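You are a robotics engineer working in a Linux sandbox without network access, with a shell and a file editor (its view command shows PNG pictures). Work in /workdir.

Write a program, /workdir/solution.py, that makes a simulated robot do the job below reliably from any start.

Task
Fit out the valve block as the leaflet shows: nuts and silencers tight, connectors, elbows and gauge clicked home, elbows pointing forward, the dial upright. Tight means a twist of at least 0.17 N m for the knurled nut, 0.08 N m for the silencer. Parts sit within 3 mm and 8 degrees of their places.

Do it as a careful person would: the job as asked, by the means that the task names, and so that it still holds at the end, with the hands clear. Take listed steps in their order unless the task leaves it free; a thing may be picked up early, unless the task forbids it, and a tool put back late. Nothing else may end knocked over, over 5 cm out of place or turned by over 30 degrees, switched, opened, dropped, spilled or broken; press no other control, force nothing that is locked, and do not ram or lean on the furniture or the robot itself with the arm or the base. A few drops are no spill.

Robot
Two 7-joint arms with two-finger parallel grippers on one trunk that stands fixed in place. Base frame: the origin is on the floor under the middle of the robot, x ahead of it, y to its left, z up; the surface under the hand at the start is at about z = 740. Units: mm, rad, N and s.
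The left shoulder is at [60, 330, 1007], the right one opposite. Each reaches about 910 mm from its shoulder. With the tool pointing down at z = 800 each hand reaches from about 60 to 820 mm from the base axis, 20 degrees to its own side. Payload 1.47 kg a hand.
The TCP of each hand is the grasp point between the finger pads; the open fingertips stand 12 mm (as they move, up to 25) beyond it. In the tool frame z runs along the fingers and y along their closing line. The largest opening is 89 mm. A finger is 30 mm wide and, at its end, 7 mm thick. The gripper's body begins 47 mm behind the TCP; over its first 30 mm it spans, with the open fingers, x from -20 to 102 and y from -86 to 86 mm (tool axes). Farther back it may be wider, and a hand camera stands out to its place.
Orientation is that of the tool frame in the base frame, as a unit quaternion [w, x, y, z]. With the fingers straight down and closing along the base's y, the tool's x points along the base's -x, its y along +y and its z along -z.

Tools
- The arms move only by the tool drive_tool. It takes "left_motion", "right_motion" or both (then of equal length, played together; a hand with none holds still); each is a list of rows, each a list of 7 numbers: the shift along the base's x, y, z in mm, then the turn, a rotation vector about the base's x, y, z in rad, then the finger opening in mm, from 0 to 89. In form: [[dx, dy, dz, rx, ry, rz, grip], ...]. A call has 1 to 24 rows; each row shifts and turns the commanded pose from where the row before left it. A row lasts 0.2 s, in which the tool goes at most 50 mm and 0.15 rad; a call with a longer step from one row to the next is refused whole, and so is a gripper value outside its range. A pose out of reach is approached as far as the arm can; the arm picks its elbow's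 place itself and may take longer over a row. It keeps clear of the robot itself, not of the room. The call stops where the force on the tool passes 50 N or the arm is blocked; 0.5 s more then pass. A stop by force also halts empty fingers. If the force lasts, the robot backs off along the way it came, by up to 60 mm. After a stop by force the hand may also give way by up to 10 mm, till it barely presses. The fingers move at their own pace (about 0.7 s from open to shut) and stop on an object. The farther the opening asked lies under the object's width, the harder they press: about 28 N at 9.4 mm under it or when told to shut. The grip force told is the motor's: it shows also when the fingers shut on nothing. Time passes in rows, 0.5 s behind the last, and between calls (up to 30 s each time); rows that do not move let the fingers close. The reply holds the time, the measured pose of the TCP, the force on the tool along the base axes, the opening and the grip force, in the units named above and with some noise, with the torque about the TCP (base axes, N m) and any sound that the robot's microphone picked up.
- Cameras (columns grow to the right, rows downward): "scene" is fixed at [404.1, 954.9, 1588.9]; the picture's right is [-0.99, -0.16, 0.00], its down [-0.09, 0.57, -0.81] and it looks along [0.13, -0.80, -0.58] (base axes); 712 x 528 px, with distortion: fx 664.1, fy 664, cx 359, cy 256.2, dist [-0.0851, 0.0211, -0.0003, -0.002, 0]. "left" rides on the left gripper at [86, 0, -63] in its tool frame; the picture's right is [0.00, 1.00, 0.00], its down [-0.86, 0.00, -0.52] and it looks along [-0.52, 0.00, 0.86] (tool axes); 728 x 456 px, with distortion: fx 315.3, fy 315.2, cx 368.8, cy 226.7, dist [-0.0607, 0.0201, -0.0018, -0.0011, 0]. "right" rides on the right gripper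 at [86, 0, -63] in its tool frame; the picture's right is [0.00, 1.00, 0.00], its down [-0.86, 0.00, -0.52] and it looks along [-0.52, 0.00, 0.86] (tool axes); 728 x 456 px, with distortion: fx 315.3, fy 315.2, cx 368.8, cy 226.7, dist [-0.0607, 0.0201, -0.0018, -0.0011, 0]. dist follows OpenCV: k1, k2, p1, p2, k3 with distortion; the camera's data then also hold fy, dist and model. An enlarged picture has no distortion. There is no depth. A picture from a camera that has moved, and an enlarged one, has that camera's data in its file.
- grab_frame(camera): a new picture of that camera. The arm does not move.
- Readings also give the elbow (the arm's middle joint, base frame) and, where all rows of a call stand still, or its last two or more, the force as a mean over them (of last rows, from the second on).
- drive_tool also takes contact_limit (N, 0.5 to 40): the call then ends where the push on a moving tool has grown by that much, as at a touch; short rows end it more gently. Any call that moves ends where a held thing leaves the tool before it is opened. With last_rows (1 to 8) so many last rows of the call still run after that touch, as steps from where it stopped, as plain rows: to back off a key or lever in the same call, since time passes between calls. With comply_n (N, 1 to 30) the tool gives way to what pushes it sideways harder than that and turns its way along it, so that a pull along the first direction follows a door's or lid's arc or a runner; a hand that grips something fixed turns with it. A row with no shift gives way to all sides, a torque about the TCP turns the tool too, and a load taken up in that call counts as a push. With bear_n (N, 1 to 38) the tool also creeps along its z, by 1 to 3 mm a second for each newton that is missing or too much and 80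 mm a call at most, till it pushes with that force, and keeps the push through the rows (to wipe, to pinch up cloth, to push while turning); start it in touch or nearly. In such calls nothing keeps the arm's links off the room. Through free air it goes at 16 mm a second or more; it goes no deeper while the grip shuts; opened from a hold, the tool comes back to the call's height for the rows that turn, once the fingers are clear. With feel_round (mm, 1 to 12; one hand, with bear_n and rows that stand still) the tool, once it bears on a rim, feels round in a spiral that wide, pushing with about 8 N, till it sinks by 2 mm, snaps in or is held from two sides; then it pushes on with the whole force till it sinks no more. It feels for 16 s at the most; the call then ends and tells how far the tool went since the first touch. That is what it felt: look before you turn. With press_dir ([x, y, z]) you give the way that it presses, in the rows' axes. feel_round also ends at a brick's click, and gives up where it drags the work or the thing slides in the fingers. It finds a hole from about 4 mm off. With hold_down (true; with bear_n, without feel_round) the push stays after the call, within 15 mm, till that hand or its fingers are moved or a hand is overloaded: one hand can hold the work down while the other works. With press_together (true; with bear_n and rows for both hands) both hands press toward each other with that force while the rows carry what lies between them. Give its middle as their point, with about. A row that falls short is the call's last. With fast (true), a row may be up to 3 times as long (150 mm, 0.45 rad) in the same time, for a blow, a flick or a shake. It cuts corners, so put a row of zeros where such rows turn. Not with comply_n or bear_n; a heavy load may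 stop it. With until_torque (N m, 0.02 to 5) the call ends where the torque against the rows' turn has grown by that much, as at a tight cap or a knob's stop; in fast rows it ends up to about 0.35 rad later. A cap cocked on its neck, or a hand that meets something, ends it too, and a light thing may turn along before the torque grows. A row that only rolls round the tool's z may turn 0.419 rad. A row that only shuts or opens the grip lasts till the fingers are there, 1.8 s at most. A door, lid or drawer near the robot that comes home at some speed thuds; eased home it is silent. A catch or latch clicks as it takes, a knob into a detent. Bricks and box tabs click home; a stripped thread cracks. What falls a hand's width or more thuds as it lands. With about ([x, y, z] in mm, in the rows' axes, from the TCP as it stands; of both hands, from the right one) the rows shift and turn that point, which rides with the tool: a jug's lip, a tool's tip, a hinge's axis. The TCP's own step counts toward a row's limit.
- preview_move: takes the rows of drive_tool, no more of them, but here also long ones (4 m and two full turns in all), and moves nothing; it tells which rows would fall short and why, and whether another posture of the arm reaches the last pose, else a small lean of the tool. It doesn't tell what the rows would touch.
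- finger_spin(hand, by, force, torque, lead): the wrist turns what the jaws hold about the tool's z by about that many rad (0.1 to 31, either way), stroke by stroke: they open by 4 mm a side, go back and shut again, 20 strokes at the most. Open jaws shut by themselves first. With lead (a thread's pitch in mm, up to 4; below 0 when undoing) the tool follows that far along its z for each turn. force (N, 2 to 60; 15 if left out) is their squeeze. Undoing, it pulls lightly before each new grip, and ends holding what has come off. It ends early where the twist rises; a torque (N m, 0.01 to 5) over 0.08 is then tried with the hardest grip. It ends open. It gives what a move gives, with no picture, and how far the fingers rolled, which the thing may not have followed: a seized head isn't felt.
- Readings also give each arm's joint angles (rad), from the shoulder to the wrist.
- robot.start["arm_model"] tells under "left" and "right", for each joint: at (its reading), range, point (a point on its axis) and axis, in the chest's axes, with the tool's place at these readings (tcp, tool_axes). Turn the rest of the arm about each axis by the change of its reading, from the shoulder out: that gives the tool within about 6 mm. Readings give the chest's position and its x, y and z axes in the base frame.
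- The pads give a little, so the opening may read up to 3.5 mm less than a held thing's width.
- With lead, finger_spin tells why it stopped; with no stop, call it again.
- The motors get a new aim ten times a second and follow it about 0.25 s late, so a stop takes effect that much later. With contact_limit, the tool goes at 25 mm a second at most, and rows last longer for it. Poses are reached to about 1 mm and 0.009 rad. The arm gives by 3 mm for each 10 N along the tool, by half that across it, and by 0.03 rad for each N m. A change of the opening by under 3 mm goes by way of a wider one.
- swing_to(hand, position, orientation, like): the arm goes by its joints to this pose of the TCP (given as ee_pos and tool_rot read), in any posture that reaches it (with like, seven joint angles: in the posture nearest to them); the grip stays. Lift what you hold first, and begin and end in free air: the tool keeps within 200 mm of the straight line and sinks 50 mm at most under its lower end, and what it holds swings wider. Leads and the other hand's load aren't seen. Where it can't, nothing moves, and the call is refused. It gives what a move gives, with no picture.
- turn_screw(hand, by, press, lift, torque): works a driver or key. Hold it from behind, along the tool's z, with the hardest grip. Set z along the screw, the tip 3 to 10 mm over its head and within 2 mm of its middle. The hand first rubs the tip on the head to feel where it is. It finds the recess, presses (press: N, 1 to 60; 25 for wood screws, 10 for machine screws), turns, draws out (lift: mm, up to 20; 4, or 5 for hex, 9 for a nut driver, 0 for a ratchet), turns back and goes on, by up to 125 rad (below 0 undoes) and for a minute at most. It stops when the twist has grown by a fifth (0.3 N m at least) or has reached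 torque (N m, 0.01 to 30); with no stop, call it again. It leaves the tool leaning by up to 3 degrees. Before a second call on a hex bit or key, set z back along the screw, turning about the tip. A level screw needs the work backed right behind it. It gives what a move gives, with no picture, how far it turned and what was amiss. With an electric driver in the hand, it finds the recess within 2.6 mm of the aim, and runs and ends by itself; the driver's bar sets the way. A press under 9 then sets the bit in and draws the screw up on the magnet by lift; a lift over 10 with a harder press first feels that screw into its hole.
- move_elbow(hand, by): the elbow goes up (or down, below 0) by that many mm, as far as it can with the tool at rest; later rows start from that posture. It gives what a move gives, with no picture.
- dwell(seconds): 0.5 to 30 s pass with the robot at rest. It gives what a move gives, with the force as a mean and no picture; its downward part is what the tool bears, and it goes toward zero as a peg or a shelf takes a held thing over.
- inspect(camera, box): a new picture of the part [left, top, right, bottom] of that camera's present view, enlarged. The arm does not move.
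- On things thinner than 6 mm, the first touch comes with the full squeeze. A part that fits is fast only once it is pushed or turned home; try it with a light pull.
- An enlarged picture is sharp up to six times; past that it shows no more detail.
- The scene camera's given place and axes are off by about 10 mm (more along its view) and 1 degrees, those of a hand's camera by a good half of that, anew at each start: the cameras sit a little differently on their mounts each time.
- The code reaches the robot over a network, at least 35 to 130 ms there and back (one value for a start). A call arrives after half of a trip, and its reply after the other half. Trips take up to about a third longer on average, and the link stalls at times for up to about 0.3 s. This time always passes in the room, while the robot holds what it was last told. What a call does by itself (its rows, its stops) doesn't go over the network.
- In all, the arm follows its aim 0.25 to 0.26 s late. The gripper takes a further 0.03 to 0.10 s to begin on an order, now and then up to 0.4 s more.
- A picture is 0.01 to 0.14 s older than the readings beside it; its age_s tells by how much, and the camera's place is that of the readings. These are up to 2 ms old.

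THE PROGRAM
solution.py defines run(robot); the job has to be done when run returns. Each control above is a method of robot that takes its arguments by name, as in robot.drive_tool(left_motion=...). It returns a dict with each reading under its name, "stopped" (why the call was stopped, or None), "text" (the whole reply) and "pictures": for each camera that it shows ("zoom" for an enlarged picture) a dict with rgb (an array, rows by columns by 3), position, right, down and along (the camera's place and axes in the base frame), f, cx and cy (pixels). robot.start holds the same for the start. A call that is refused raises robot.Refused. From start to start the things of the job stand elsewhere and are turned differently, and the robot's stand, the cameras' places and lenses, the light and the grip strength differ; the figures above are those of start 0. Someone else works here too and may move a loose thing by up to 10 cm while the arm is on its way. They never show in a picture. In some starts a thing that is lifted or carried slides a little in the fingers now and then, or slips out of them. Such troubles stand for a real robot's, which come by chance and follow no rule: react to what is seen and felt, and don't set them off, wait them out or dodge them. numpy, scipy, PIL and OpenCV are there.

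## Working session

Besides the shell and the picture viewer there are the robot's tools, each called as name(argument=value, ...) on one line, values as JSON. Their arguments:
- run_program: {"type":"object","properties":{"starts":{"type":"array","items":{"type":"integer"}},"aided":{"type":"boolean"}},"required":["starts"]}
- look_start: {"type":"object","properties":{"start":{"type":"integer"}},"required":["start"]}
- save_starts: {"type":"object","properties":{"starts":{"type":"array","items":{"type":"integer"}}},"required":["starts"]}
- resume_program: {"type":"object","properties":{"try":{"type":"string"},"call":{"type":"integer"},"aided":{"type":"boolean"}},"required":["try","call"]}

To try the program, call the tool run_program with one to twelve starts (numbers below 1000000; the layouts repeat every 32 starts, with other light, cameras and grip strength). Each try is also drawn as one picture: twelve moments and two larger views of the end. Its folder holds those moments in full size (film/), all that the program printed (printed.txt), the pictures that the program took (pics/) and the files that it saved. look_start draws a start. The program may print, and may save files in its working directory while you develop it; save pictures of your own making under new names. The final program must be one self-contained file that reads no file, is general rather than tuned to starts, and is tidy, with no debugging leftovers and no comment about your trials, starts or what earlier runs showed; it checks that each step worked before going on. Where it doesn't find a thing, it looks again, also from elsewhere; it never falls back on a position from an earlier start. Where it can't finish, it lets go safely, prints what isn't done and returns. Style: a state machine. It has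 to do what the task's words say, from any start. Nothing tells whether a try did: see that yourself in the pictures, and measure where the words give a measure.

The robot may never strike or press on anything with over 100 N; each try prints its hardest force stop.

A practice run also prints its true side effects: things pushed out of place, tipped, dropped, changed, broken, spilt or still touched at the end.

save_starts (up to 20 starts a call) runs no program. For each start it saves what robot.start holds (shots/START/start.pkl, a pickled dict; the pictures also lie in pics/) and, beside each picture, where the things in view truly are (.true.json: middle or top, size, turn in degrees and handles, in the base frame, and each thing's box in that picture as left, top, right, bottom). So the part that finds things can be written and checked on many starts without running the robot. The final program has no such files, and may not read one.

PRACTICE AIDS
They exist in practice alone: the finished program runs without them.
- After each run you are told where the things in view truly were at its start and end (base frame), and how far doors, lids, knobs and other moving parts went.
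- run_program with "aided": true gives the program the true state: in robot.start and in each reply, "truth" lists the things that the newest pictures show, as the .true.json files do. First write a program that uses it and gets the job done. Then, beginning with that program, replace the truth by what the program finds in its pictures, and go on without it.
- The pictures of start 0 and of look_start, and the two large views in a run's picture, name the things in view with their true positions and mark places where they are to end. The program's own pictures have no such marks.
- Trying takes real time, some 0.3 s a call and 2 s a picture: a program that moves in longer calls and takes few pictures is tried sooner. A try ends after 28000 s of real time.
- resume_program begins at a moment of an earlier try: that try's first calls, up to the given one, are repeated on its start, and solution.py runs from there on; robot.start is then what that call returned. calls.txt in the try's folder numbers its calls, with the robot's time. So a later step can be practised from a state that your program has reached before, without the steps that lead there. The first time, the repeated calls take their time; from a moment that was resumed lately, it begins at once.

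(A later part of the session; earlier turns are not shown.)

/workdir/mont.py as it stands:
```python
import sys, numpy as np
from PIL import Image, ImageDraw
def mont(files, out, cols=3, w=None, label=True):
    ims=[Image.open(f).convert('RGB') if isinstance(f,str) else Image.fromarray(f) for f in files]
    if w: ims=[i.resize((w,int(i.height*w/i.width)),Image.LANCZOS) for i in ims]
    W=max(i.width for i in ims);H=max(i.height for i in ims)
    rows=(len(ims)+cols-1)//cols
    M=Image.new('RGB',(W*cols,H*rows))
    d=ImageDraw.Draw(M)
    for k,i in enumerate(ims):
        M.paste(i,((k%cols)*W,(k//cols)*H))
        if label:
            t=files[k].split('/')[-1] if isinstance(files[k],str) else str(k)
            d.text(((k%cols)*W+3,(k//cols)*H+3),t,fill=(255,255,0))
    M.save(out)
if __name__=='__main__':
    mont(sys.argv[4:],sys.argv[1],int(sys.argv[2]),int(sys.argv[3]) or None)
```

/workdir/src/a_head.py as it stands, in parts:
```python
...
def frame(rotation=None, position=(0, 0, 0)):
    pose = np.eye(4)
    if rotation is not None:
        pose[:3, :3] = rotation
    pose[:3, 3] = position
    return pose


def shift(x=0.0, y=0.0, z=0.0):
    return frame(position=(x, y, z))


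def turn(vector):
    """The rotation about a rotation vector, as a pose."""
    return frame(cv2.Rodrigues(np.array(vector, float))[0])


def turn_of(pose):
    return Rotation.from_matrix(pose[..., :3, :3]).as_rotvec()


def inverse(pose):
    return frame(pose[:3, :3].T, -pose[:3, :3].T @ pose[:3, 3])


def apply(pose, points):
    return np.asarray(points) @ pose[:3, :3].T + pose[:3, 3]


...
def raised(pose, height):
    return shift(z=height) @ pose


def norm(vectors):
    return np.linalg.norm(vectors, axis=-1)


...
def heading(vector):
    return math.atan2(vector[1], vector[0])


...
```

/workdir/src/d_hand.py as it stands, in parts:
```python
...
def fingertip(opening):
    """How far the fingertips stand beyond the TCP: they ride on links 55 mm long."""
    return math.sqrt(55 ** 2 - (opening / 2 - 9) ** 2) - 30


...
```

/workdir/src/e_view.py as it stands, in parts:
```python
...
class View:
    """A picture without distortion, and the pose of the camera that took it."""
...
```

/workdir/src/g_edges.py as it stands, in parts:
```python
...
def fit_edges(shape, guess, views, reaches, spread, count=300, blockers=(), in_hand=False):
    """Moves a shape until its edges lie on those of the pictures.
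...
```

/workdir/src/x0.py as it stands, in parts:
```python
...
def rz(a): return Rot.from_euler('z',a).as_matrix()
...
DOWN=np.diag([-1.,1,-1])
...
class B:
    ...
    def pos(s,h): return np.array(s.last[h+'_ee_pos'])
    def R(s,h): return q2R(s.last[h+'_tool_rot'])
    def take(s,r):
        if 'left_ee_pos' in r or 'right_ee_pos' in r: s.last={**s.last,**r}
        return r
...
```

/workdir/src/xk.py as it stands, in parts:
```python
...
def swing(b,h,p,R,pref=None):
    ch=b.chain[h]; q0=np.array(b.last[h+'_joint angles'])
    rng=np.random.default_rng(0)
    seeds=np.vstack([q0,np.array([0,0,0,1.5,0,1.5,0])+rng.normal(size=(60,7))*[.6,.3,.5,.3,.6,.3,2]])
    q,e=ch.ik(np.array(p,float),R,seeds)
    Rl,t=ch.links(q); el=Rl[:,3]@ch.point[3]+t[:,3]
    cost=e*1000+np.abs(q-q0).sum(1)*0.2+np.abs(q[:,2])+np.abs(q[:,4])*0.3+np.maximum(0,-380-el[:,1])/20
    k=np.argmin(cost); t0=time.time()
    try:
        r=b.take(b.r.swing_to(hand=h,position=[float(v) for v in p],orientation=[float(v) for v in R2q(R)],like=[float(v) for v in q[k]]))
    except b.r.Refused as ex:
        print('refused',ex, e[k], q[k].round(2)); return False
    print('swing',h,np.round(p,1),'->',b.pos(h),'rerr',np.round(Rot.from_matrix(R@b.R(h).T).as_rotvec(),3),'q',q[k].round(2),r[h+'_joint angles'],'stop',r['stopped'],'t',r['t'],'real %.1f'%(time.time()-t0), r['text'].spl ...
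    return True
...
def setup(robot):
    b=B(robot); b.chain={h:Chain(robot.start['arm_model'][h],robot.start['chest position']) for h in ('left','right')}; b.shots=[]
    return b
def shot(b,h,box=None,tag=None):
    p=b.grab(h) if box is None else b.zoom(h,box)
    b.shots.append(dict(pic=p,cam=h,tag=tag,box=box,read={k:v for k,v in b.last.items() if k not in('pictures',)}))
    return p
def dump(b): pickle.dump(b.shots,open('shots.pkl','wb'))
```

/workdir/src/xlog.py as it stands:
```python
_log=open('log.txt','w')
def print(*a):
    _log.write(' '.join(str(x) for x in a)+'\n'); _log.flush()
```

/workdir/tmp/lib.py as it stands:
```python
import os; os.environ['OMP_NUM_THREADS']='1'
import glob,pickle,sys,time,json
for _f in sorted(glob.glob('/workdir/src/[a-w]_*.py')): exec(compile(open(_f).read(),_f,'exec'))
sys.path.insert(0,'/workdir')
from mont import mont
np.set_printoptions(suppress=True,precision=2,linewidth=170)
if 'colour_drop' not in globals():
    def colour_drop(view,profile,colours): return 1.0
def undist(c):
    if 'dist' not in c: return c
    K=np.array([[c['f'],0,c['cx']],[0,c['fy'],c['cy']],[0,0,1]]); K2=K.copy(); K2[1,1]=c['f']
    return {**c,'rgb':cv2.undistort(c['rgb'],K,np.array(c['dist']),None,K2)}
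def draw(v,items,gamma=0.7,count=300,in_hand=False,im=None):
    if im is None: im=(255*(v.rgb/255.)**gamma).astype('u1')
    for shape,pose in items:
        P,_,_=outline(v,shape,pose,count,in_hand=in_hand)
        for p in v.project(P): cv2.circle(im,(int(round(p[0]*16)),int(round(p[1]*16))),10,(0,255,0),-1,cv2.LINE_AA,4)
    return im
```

View /workdir/runs/008_start1/pics/000_right.png

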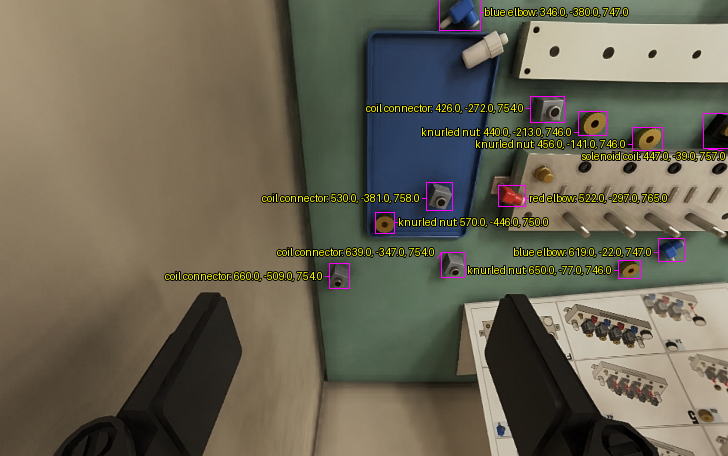

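```bash
cd /workdir; cat > src/xe.py <<'E'
exec(open('/workdir/tmp/lib.py').read())
exec(open('/workdir/src/xlog.py').read()); exec(open('/workdir/src/x0.py').read()); exec(open('/workdir/src/xk.py').read())
class E:
    def __init__(s,robot,cal,h='right'):
        s.b=setup(robot); s.r=robot; s.h=h; s.F,M=pickle.load(open(cal,'rb')); s.M=M[h]; s.g=89; s.n=0
    def T(s): return frame(s.b.R(s.h),s.b.pos(s.h))
    def rep(s,tag,r):
        s.b.take(r); h=s.h
        L=[l for l in r['text'].split('\n') if not l.startswith(('left_','right_','chest','t:'))]
        print(tag,'t',r['t'],'blk',apply(inverse(s.F),s.b.pos(h)),'F',r[h+'_contact_force'],'Tq',r[h+'_ft_torque'],'w',r[h+'_width'],r[h+'_finger_force'],'q7',r[h+'_joint angles'][6],'stop',r['stopped'],'|',' / '.join(L))
        return r
    def rows(s,rows,tag='',**kw):
        return s.rep(tag,s.r.drive_tool(**{s.h+'_motion':[[float(v) for v in r] for r in rows]},**kw))
    def go(s,T,step=30,tag='go',n=1,**kw):
        for _ in range(n):
            C=s.T(); d=T[:3,3]-C[:3,3]; w=turn_of(T@inverse(C))
            k=max(1,int(math.ceil(norm(d)/step)),int(math.ceil(norm(w)/0.14)))
            r=s.rows([list(d/k)+list(w/k)+[s.g]]*k,tag,**kw)
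            C=s.T(); print('    err',C[:3,3]-T[:3,3],turn_of(C@inverse(T))*1000)
        return r
    def grip(s,w):
        s.g=w; return s.rows([[0]*6+[w]],'grip')
    def swing(s,T): return swing(s.b,s.h,T[:3,3],T[:3,:3])
    def view(s,pt,size,tag):
        C=s.T()@CAMERA_IN_TOOL@s.M; p=apply(inverse(C),pt); u=p[:2]/p[2]*315+[368,227]; half=max(60,size/p[2]*315*0.8)
        u=np.clip(u,[half,half*.626],[728-half,456-half*.626])
        pic=shot(s.b,s.h,[u[0]-half,u[1]-half*.626,u[0]+half,u[1]+half*.626],tag)
        return View(pic,s.h,s.M,s.b.last[s.h+'_width'])
    def save(s,v,items,in_hand=False):
        s.n+=1; cv2.imwrite('v%03d_%d.png'%(s.b.last['t'],s.n),draw(v,items,in_hand=in_hand)[...,::-1])
    def pick(s,shape,P,zt,yaw,w,opening,turnfree=True):
        """zt: fingertip height in the part frame"""
        G=lambda P:frame(rz(yaw(P))@DOWN,apply(P,[0,0,zt+fingertip(w)]))
        s.swing(raised(G(P),110)); 
        v=s.view(apply(P,shape.centre),60,'pre'); f=fit_edges(shape,P,[v],(3,3,2,1,.6,.4,.3),[4,4,.3,.003,.003,.1]); s.save(v,[(shape,f.pose)])
        print('fit',f.support,f.pose[:3,3]-P[:3,3],turn_of(f.pose@inverse(P))); P=f.pose
        s.grip(opening)
        s.go(raised(G(P),30),n=2); s.go(G(P),step=10,contact_limit=5); s.grip(0); s.rows([[0]*7]*3,'still'); H=inverse(s.T())@P
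        s.go(raised(s.T(),100))
        return s.inhand(shape,H)
    def inhand(s,shape,H):
        T=s.T(); v=s.view(apply(T@H,shape.centre),60,'hand'); f=fit_edges(shape,T@H,[v],(2,1.5,1,.6,.4,.3,.2),[2,2,2,.05,.05,.05],in_hand=True); s.save(v,[(shape,f.pose)],True)
        H2=inverse(T)@f.pose; print('inhand',f.support,H[:3,3],H2[:3,3],turn_of(H2@inverse(H))*1000,'sd',np.sqrt(np.diag(np.linalg.inv(f.information+np.eye(6)*1e-3)))*[1,1,1,1e3,1e3,1e3])
        return H2
    def above(s,shape,H,seat,up):
        T=seat@inverse(H); s.swing(raised(T,up+70)); s.go(raised(T,up),n=3)
        v=s.view(seat[:3,3]+Z*up/2,100,'above')
        f=fit_edges(FIXTURE,s.F,[v],(1.5,1,.6,.4),[1,1,.3,.002,.002,.002],900,[(shape,s.T()@H)]); print('fixture',f.support,apply(f.pose@inverse(s.F),seat[:3,3])-seat[:3,3])
        s.save(v,[(FIXTURE,f.pose),(shape,s.T()@H)],True)
        return T
    def depth(s,H,seat): print('    part rel seat',(inverse(seat)@s.T()@H)[:3,3],turn_of(inverse(seat)@s.T()@H)*1000)
E
cat > solution.py <<'E'
exec(open('/workdir/src/xe.py').read())
def run(robot):
    e=E(robot,'/workdir/tmp/cal1.pkl'); b=e.b
    swing(b,'left',[350,400,1100],rz(-0.8)@DOWN)
    # silencer
    H=e.pick(SILENCER,shift(288,-360.3,747.1)@turn(-1.57*Z),14,lambda P:-1.57,18,34)
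    seat=e.F@shift(28,-130,0)@turn(-1.57*Z)
    T=e.above(SILENCER,H,seat,12)
    e.go(T,step=2,contact_limit=4); e.depth(H,seat)
    e.rows([[0]*7]*3,'still'); e.view(seat[:3,3],70,'in')
    for k in range(3):
        r=e.rep('spin',robot.finger_spin(hand='right',by=31,force=15,torque=0.12,lead=1.0)); e.depth(H,seat); e.g=r['right_width']
        e.view(seat[:3,3],70,'spun')
        if 'twist' in r['text']: break
    e.go(raised(e.T(),100))
    # coil
    H=e.pick(COIL,shift(447,-39,740)@turn(np.radians(77)*Z)@shift(13.5,0,0),15,lambda P:heading(P[:3,0])-np.pi,30,46)
    seat=e.F@shift(28,-27,0)
    T=e.above(COIL,H,seat,52)
    e.go(raised(T,-1),step=3,contact_limit=6); e.depth(H,seat)
    e.rows([[0]*7]*3,'still'); e.grip(42); e.go(raised(e.T(),80)); e.view(seat[:3,3],100,'coil')
    dump(b)
E
```

```text
(no output)
```

run_program(starts=[1])

```text
start 1: the program ran to its end; ended at 147 s after 44 calls; force stops 0; side effects: none; picture: runs/009_start1/film.png
truly, at the start (base frame, mm): solenoid coil middle [317.0, 65.0, 757.0], turned 149.0 degrees; solenoid coil middle [469.0, 280.0, 757.0], turned 180.0 degrees; solenoid coil middle [447.0, -39.0, 757.0], turned -13.0 degrees; solenoid coil middle [406.0, 155.0, 761.0], turned -98.0 degrees; knurled nut middle [456.0, -141.0, 746.0], turned -123.0 degrees; coil connector middle [530.0, -381.0, 758.0], turned 164.0 degrees; blue elbow middle [346.0, -380.0, 747.0], turned -141.0 degrees; knurled nut middle [570.0, -446.0, 750.0], turned 78.0 degrees; coil connector middle [660.0, -509.0, 754.0], turned -26.0 degrees; red elbow middle [298.0, -303.0, 747.0], turned 126.0 degrees; knurled nut middle [650.0, -77.0, 746.0], turned -177.0 degrees; coil connector middle [426.0, -272.0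, 754.0], turned 4.0 degrees; blue elbow middle [619.0, -22.0, 747.0], turned -49.0 degrees; knurled nut middle [440.0, -213.0, 746.0], turned 171.0 degrees; coil connector middle [639.0, -347.0, 754.0], turned -16.0 degrees; red elbow middle [522.0, -297.0, 765.0], turned 161.0 degrees
truly, at the end (base frame, mm): solenoid coil middle [317.0, 65.0, 757.0], turned 149.0 degrees; solenoid coil middle [469.0, 280.0, 757.0], turned 180.0 degrees; solenoid coil middle [529.0, -174.0, 815.0], turned -74.0 degrees; solenoid coil middle [406.0, 155.0, 761.0], turned -98.0 degrees; knurled nut middle [456.0, -141.0, 746.0], turned -123.0 degrees; coil connector middle [530.0, -381.0, 758.0], turned 164.0 degrees; blue elbow middle [346.0, -380.0, 747.0], turned -141.0 degrees; knurled nut middle [570.0, -446.0, 750.0], turned 78.0 degrees; coil connector middle [660.0, -509.0, 754.0], turned -26.0 degrees; red elbow middle [298.0, -303.0, 747.0], turned 126.0 degrees; knurled nut middle [650.0, -77.0, 746.0], turned -177.0 degrees; coil connector middle [426.0, -272.0, 754.0], turned 4.0 degrees; blue elbow middle [619.0, -22.0, 747.0], turned -49.0 degrees; knurled nut middle [440.0, -213.0, 746.0], turned 171.0 degrees; coil connector middle [639.0, -347.0, 754.0], turned -16.0 degrees; red elbow middle [522.0, -297.0, 765.0], turned 161.0 degrees
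```

```bash
cd /workdir/runs/009_start1; cat log.txt; ls; python3 ../../mont.py ../../tmp/m.png 4 480 v*.png pics/*zoom*.png
```

```text
swing left [ 350  400 1100] -> [ 349.6  400.4 1099.5] rerr [-0.  0.  0.] q [-0.25 -0.6   0.01  2.2   0.01  1.54  2.1 ] [-0.276, -0.602, 0.026, 2.199, 0.014, 1.543, 2.087] stop None t 5.9 real 3.6 t: 5.9 fkerr [ 0.4 -0.3  0.2]
swing right [ 288.  -360.3  896.1] -> [ 287.4 -360.   896. ] rerr [ 0.    0.   -0.01] q [-0.13 -0.84  0.    2.92  0.    1.06 -1.7 ] [-0.108, -0.841, -0.023, 2.92, -0.019, 1.063, -1.689] stop None t 11.6 real 4.0 t: 11.6 fkerr [ 0.3  0.1 -0.5]
zoom real 1.7
fit 0.989071 [ 0.24 -0.2  -0.01] [-0. -0.  0.]
grip t 13.1 blk [-230.98 -220.36  126.67] F [-0.7, 0.3, 0.5] Tq [-0.02, -0.02, -0.03] w 33.6 0.0 q7 -1.689 stop None | right joints allow a turn about the tool's z of: [5.934, -2.443]
go t 14.3 blk [-229.14 -221.21   47.57] F [0.0, -0.2, -0.1] Tq [0.0, 0.01, 0.02] w 33.6 0.0 q7 -1.677 stop None | right joints allow a turn about the tool's z of: [3.665, -2.094]
    err [ 1.28 -0.31  0.81] [-0.    2.83 -3.63]
go t 15.1 blk [-231.04 -220.42   45.97] F [0.1, 0.2, 0.3] Tq [-0.04, 0.03, -0.02] w 33.6 0.0 q7 -1.682 stop None | right joints allow a turn about the tool's z of: [3.491, -2.094]
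    err [-0.62  0.49 -0.79] [-1.41 -1.41  4.86]
go t 16.8 blk [-231.4  -221.64   17.27] F [-0.1, 0.2, 0.0] Tq [0.02, -0.01, -0.04] w 33.6 0.0 q7 -1.677 stop None | right joints allow a turn about the tool's z of: [3.142, -2.094]
    err [-0.92 -0.71  0.51] [-0.    2.83 -3.63]
grip t 17.8 blk [-231.5  -221.64   17.27] F [0.6, 0.0, 0.3] Tq [-0.01, -0.01, 0.01] w 17.7 28.2 q7 -1.677 stop None | right joints allow a turn about the tool's z of: [3.142, -2.094]
still t 19.0 blk [-231.4  -221.64   17.37] F [-0.1, -0.1, 0.0] Tq [0.02, -0.01, -0.01] w 17.7 27.8 q7 -1.677 stop None | right joints allow a turn about the tool's z of: [3.142, -2.094]
go t 20.3 blk [-229.   -221.76  118.37] F [0.7, 0.4, 0.6] Tq [-0.01, 0.0, -0.01] w 17.7 27.9 q7 -1.688 stop None | right joints allow a turn about the tool's z of: [5.934, -2.443]
    err [ 2.2 -0.2  1. ] [0. 0. 0.]
zoom real 1.3
inhand 0.8924394 [ 0.71  0.94 39.61] [ 0.8  -0.03 38.91] [ 13.27 -32.44  -9.5 ] sd [  0.09   0.8    0.82  30.67   6.95 104.9 ]
swing right [ 546.5 -272.5  890.8] -> [ 546.8 -272.3  891.6] rerr [-0.   -0.   -0.01] q [ 0.11  0.14 -0.    2.1   0.04  0.88 -1.47] [0.016, 0.143, 0.093, 2.101, 0.024, 0.88, -1.466] stop None t 23.2 real 2.6 t: 23.2 fkerr [ 0.3 -0.2 -0.2]
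go t 24.6 blk [  25.87 -133.93   50.89] F [-0.7, -0.4, -0.5] Tq [0.0, -0.03, -0.03] w 17.7 28.3 q7 -1.482 stop None | right joints allow a turn about the tool's z of: [5.236, -1.745]
    err [-1.66 -1.87  0.03] [-0.89 -3.34 -4.67]
go t 26.1 blk [  28.36 -130.82   49.79] F [-0.1, 0.4, -0.3] Tq [0.0, 0.04, -0.01] w 17.7 27.7 q7 -1.475 stop None | right joints allow a turn about the tool's z of: [5.236, -2.269]
    err [ 0.84  1.23 -1.07] [-0.9  -0.52 -3.2 ]
go t 26.9 blk [  27.36 -132.33   49.99] F [-0.1, 0.9, -0.9] Tq [-0.01, 0.01, 0.0] w 17.7 28.1 q7 -1.487 stop None | right joints allow a turn about the tool's z of: [5.236, -2.269]
    err [-0.16 -0.27 -0.87] [0.51 3.61 2.54]
zoom real 1.4
fixture 0.9463939 [0.98 0.07 0.09]
go t 28.4 blk [  28.85 -131.42   44.29] F [4.2, 1.4, -3.4] Tq [-0.04, 0.02, -0.01] w 17.7 27.7 q7 -1.485 stop stopped in row 4 (right hand): the force on the tool changed by as much as was asked; the commanded pose now lies on the row's line, as far along as the tool got | right joints allow a turn about the tool's z of: [5.236, -2.269] / stopped in row 4 (right hand): the force on the tool changed by as much as was asked; the commanded pose now lies on the row's line, as far along as the tool got
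    err [1.34 0.63 5.43] [-0.92  2.21  2.5 ]
    part rel seat [-0.61  1.25  5.42] [-2.21 -0.92  2.51]
still t 29.6 blk [  28.45 -131.42   45.39] F [2.0, 2.0, -0.5] Tq [0.04, -0.04, -0.03] w 17.7 28.1 q7 -1.492 stop None | right joints allow a turn about the tool's z of: [5.236, -2.269]
zoom real 1.3
spin t 89.5 blk [  28.74 -129.63   43.59] F [0.5, -0.4, 0.2] Tq [0.02, -0.01, 0.02] w 26.8 0.0 q7 3.061 stop None | fingers rolled: 20.595 / strokes: 7
    part rel seat [-1.35  0.5   4.68] [  38.94  -28.04 1398.34]
zoom real 1.7
spin t 122.8 blk [  28.74 -129.33   42.99] F [0.7, -0.3, 0.1] Tq [0.04, -0.01, 0.04] w 27.6 0.1 q7 1.909 stop the twist at the wrist rose to the torque asked for | fingers rolled: 5.445 / strokes: 4 / stopped: the twist at the wrist rose to the torque asked for
    part rel seat [-0.9   1.47  4.07] [  81.87  -56.65 2714.75]
zoom real 1.6
go t 124.3 blk [  27.94 -131.05  142.99] F [-0.3, -0.6, -0.4] Tq [-0.05, 0.0, -0.03] w 27.6 0.1 q7 2.042 stop None | right joints allow a turn about the tool's z of: [1.047, -5.061]
    err [-1.  -1.8  0. ] [-0.62 -2.76 -0.04]
swing right [450.  -25.8 889.7] -> [450.3 -26.2 889.6] rerr [0. 0. 0.] q [ 0.7   0.17 -0.03  2.07  0.01  0.91 -0.69] [0.724, 0.169, -0.065, 2.07, 0.012, 0.902, -0.689] stop None t 128.2 real 2.4 t: 128.2 fkerr [-0.  -0.8 -0.7]
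zoom real 1.3
fit 0.98167235 [-0.52  0.17 -0.13] [0. 0. 0.]
grip t 129.4 blk [-69.45 113.99 119.7 ] F [0.5, -0.2, -0.1] Tq [0.02, -0.02, -0.02] w 45.4 0.0 q7 -0.688 stop None | right joints allow a turn about the tool's z of: [3.84, -2.443]
go t 130.6 blk [-70.61 116.13  42.1 ] F [0.5, -0.5, 0.7] Tq [0.0, 0.03, 0.02] w 45.4 0.0 q7 -0.707 stop None | right joints allow a turn about the tool's z of: [4.363, -2.967]
    err [-0.32  1.7   2.46] [0.63 5.62 3.96]
go t 131.3 blk [-70.21 114.43  39.3 ] F [0.2, -0.1, 0.5] Tq [-0.01, 0.02, 0.0] w 45.4 0.1 q7 -0.702 stop None | right joints allow a turn about the tool's z of: [4.363, -2.967]
    err [ 0.08 -0.   -0.34] [ 2.49 -3.13  2.39]
go t 133.0 blk [-70.54 112.92  23.5 ] F [-0.9, -1.6, 3.0] Tq [-0.06, -0.05, -0.01] w 45.4 0.1 q7 -0.702 stop stopped in row 3 (right hand): the force on the tool changed by as much as was asked; the commanded pose now lies on the row's line, as far along as the tool got | right joints allow a turn about the tool's z of: [4.363, -3.142] / stopped in row 3 (right hand): the force on the tool changed by as much as was asked; the commanded pose now lies on the row's line, as far along as the tool got
    err [-0.22 -1.5  13.86] [ 0.93 -4.38  2.39]
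grip t 134.2 blk [-69.23 113.53  25.2 ] F [1.4, -0.6, 2.7] Tq [0.04, -0.09, -0.03] w 29.7 27.2 q7 -0.698 stop None | right joints allow a turn about the tool's z of: [4.363, -3.142]
still t 135.3 blk [-69.23 113.43  25.2 ] F [0.4, 0.0, 3.4] Tq [0.04, -0.07, 0.05] w 29.7 28.2 q7 -0.702 stop None | right joints allow a turn about the tool's z of: [4.363, -3.142]
go t 136.9 blk [-71.14 113.89 121.5 ] F [-0.1, -0.1, -0.4] Tq [0.03, 0.01, -0.01] w 29.7 27.8 q7 -0.688 stop None | right joints allow a turn about the tool's z of: [3.84, -2.443]
    err [-2.1  0.4 -3.7] [-0.93  4.38 -0.  ]
zoom real 1.7
inhand 1.0 [ 0.82 -1.37 55.23] [ 0.3  -0.11 56.24] [5.54 0.59 3.96] sd [0.2  0.34 0.31 6.69 8.   6.85]
swing right [ 547.1 -167.2  948.2] -> [ 547.3 -167.7  948.2] rerr [-0. -0.  0.] q [ 0.33  0.16 -0.    1.9  -0.01  1.08  0.33] [0.353, 0.164, -0.031, 1.895, 0.0, 1.086, 0.321] stop None t 139.0 real 2.0 t: 139.0 fkerr [ 0.2 -0.1 -0.1]
go t 140.2 blk [ 27.41 -24.88 109.31] F [1.1, -1.8, -0.3] Tq [-0.04, 0.0, 0.01] w 29.7 27.6 q7 0.325 stop None | right joints allow a turn about the tool's z of: [2.793, -3.491]
    err [-0.52  1.78  1.07] [0.48 1.72 3.89]
go t 140.9 blk [ 28.21 -25.88 109.31] F [1.1, 0.1, -0.7] Tq [0.02, 0.04, 0.01] w 29.7 28.1 q7 0.33 stop None | right joints allow a turn about the tool's z of: [2.793, -3.491]
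    err [0.28 0.78 1.07] [ 0.48 -6.3  -2.08]
go t 141.7 blk [ 28.62 -28.08 107.71] F [-0.9, -0.9, -1.2] Tq [-0.02, -0.02, -0.01] w 29.7 27.4 q7 0.321 stop None | right joints allow a turn about the tool's z of: [2.793, -3.491]
    err [ 0.68 -1.42 -0.53] [ 0.48  5.69 -4.12]
zoom real 1.3
fixture 0.99101436 [ 0.53 -0.2  -0.09]
go t 143.5 blk [ 28.41 -29.38 100.21] F [-0.6, -1.0, -0.3] Tq [0.02, -0.02, 0.01] w 29.7 28.2 q7 0.319 stop stopped in row 5 (right hand): the force on the tool changed by as much as was asked; the commanded pose now lies on the row's line, as far along as the tool got | right joints allow a turn about the tool's z of: [2.793, -3.491] / stopped in row 5 (right hand): the force on the tool changed by as much as was asked; the commanded pose now lies on the row's line, as far along as the tool got
    err [ 0.48 -2.72 44.97] [ 0.48  5.69 -4.12]
    part rel seat [ 0.26 -2.66 43.97] [ 0.45  5.69 -4.13]
still t 144.7 blk [ 27.51 -28.99 100.21] F [0.6, 1.0, -0.5] Tq [0.01, -0.03, 0.02] w 29.7 28.2 q7 0.319 stop None | right joints allow a turn about the tool's z of: [2.793, -3.491]
grip t 145.6 blk [ 27.51 -28.99 100.21] F [1.2, 0.1, -0.2] Tq [-0.02, 0.01, -0.02] w 42.3 0.0 q7 0.319 stop None | right joints allow a turn about the tool's z of: [2.793, -3.491]
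go t 146.8 blk [ 28.06 -27.63 180.31] F [0.2, 0.5, 0.1] Tq [-0.01, -0.01, 0.01] w 42.3 0.1 q7 0.326 stop None | right joints allow a turn about the tool's z of: [2.793, -3.316]
    err [0.4 1.3 0.1] [-2.01 -6.    0.02]
zoom real 1.3
calls.txt
film
film.png
log.txt
pics
printed.txt
shots.pkl
solution.py
v011_1.png
v020_2.png
v026_3.png
v128_4.png
v136_5.png
v141_6.png
```

View /workdir/tmp/m.png

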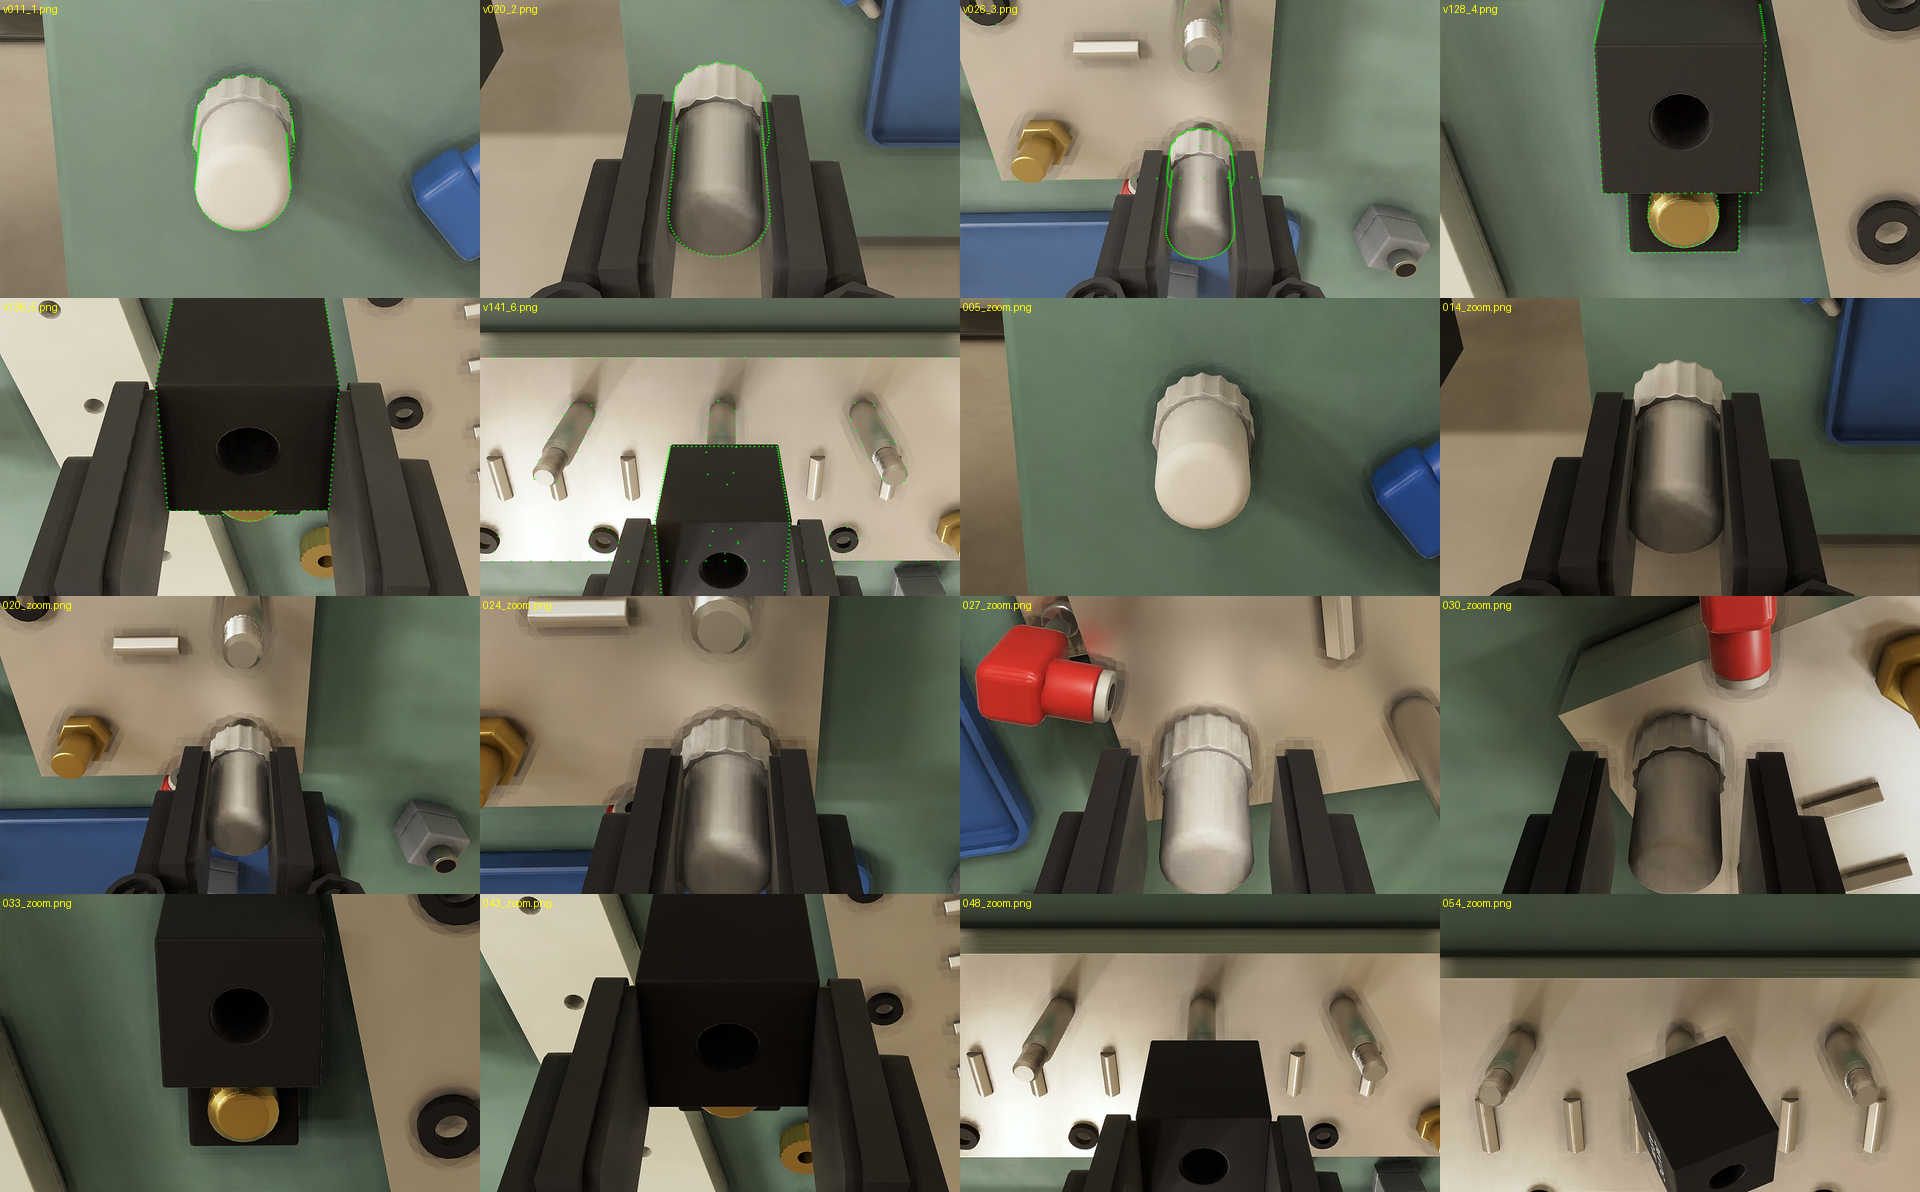

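```bash
cd /workdir; cat > solution.py <<'E'
exec(open('/workdir/src/xe.py').read())
def run(robot):
    e=E(robot,'/workdir/tmp/cal1.pkl'); b=e.b
    swing(b,'left',[350,400,1100],rz(-0.8)@DOWN)
    T=frame(rz(-2.5)@DOWN,[547,-167,900])
    e.swing(T); C=T.copy(); rec=[]
    def step(d,n=1,still=0,**kw):
        nonlocal C
        d=np.r_[d,np.zeros(6-len(d))]
        r=b.take(robot.drive_tool(right_motion=[[float(x) for x in d]+[89]]*n+[[0]*6+[89]]*still,**kw))
        for _ in range(n): C=frame((turn(d[3:])@C)[:3,:3],C[:3,3]+d[:3])
        M=e.T(); print(d[:3],n,still,'err',M[:3,3]-C[:3,3],turn_of(M@inverse(C))*1000,'q',r['right_joint angles'],r['t'])
    step([0,0,0],1); step([0,0,0],5); step([0,0,0],10)
    for ax in (Y,X,Z):
        for k in range(6): step(ax*0.5)
        for k in range(10): step(-ax*0.5)
        for k in range(4): step(ax*0.5)
    for k in range(3):
        step(Z*10,1); step([0,0,0],4); step(-Z*10,1); step([0,0,0],4)
    for k in range(3):
        step(Z*10,1); step(-Z*1,10); step([0,0,0],4)
    for k in range(12): step(-Z*5,1)
    for k in range(8):
        T2=shift(*np.random.default_rng(k).normal(size=3)*2)@T
        e.swing(T2)
E
```

```text
(no output)
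```

run_program(starts=[1])

```text
start 1: the program ran to its end; ended at 105 s after 106 calls; force stops 0; side effects: none; picture: runs/010_start1/film.png
truly, at the start (base frame, mm): solenoid coil middle [317.0, 65.0, 757.0], turned 149.0 degrees; solenoid coil middle [469.0, 280.0, 757.0], turned 180.0 degrees; solenoid coil middle [447.0, -39.0, 757.0], turned -13.0 degrees; solenoid coil middle [406.0, 155.0, 761.0], turned -98.0 degrees; knurled nut middle [456.0, -141.0, 746.0], turned -123.0 degrees; coil connector middle [530.0, -381.0, 758.0], turned 164.0 degrees; blue elbow middle [346.0, -380.0, 747.0], turned -141.0 degrees; knurled nut middle [570.0, -446.0, 750.0], turned 78.0 degrees; coil connector middle [660.0, -509.0, 754.0], turned -26.0 degrees; red elbow middle [298.0, -303.0, 747.0], turned 126.0 degrees; knurled nut middle [650.0, -77.0, 746.0], turned -177.0 degrees; coil connector middle [426.0, -272.0, 754.0], turned 4.0 degrees; blue elbow middle [619.0, -22.0, 747.0], turned -49.0 degrees; knurled nut middle [440.0, -213.0, 746.0], turned 171.0 degrees; coil connector middle [639.0, -347.0, 754.0], turned -16.0 degrees; red elbow middle [522.0, -297.0, 765.0], turned 161.0 degrees
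truly, at the end (base frame, mm): solenoid coil middle [317.0, 65.0, 757.0], turned 149.0 degrees; solenoid coil middle [469.0, 280.0, 757.0], turned 180.0 degrees; solenoid coil middle [447.0, -39.0, 757.0], turned -13.0 degrees; solenoid coil middle [406.0, 155.0, 761.0], turned -98.0 degrees; knurled nut middle [456.0, -141.0, 746.0], turned -123.0 degrees; coil connector middle [530.0, -381.0, 758.0], turned 164.0 degrees; blue elbow middle [346.0, -380.0, 747.0], turned -141.0 degrees; knurled nut middle [570.0, -446.0, 750.0], turned 78.0 degrees; coil connector middle [660.0, -509.0, 754.0], turned -26.0 degrees; red elbow middle [298.0, -303.0, 747.0], turned 126.0 degrees; knurled nut middle [650.0, -77.0, 746.0], turned -177.0 degrees; coil connector middle [426.0, -272.0, 754.0], turned 4.0 degrees; blue elbow middle [619.0, -22.0, 747.0], turned -49.0 degrees; knurled nut middle [440.0, -213.0, 746.0], turned 171.0 degrees; coil connector middle [639.0, -347.0, 754.0], turned -16.0 degrees; red elbow middle [522.0, -297.0, 765.0], turned 161.0 degrees
```

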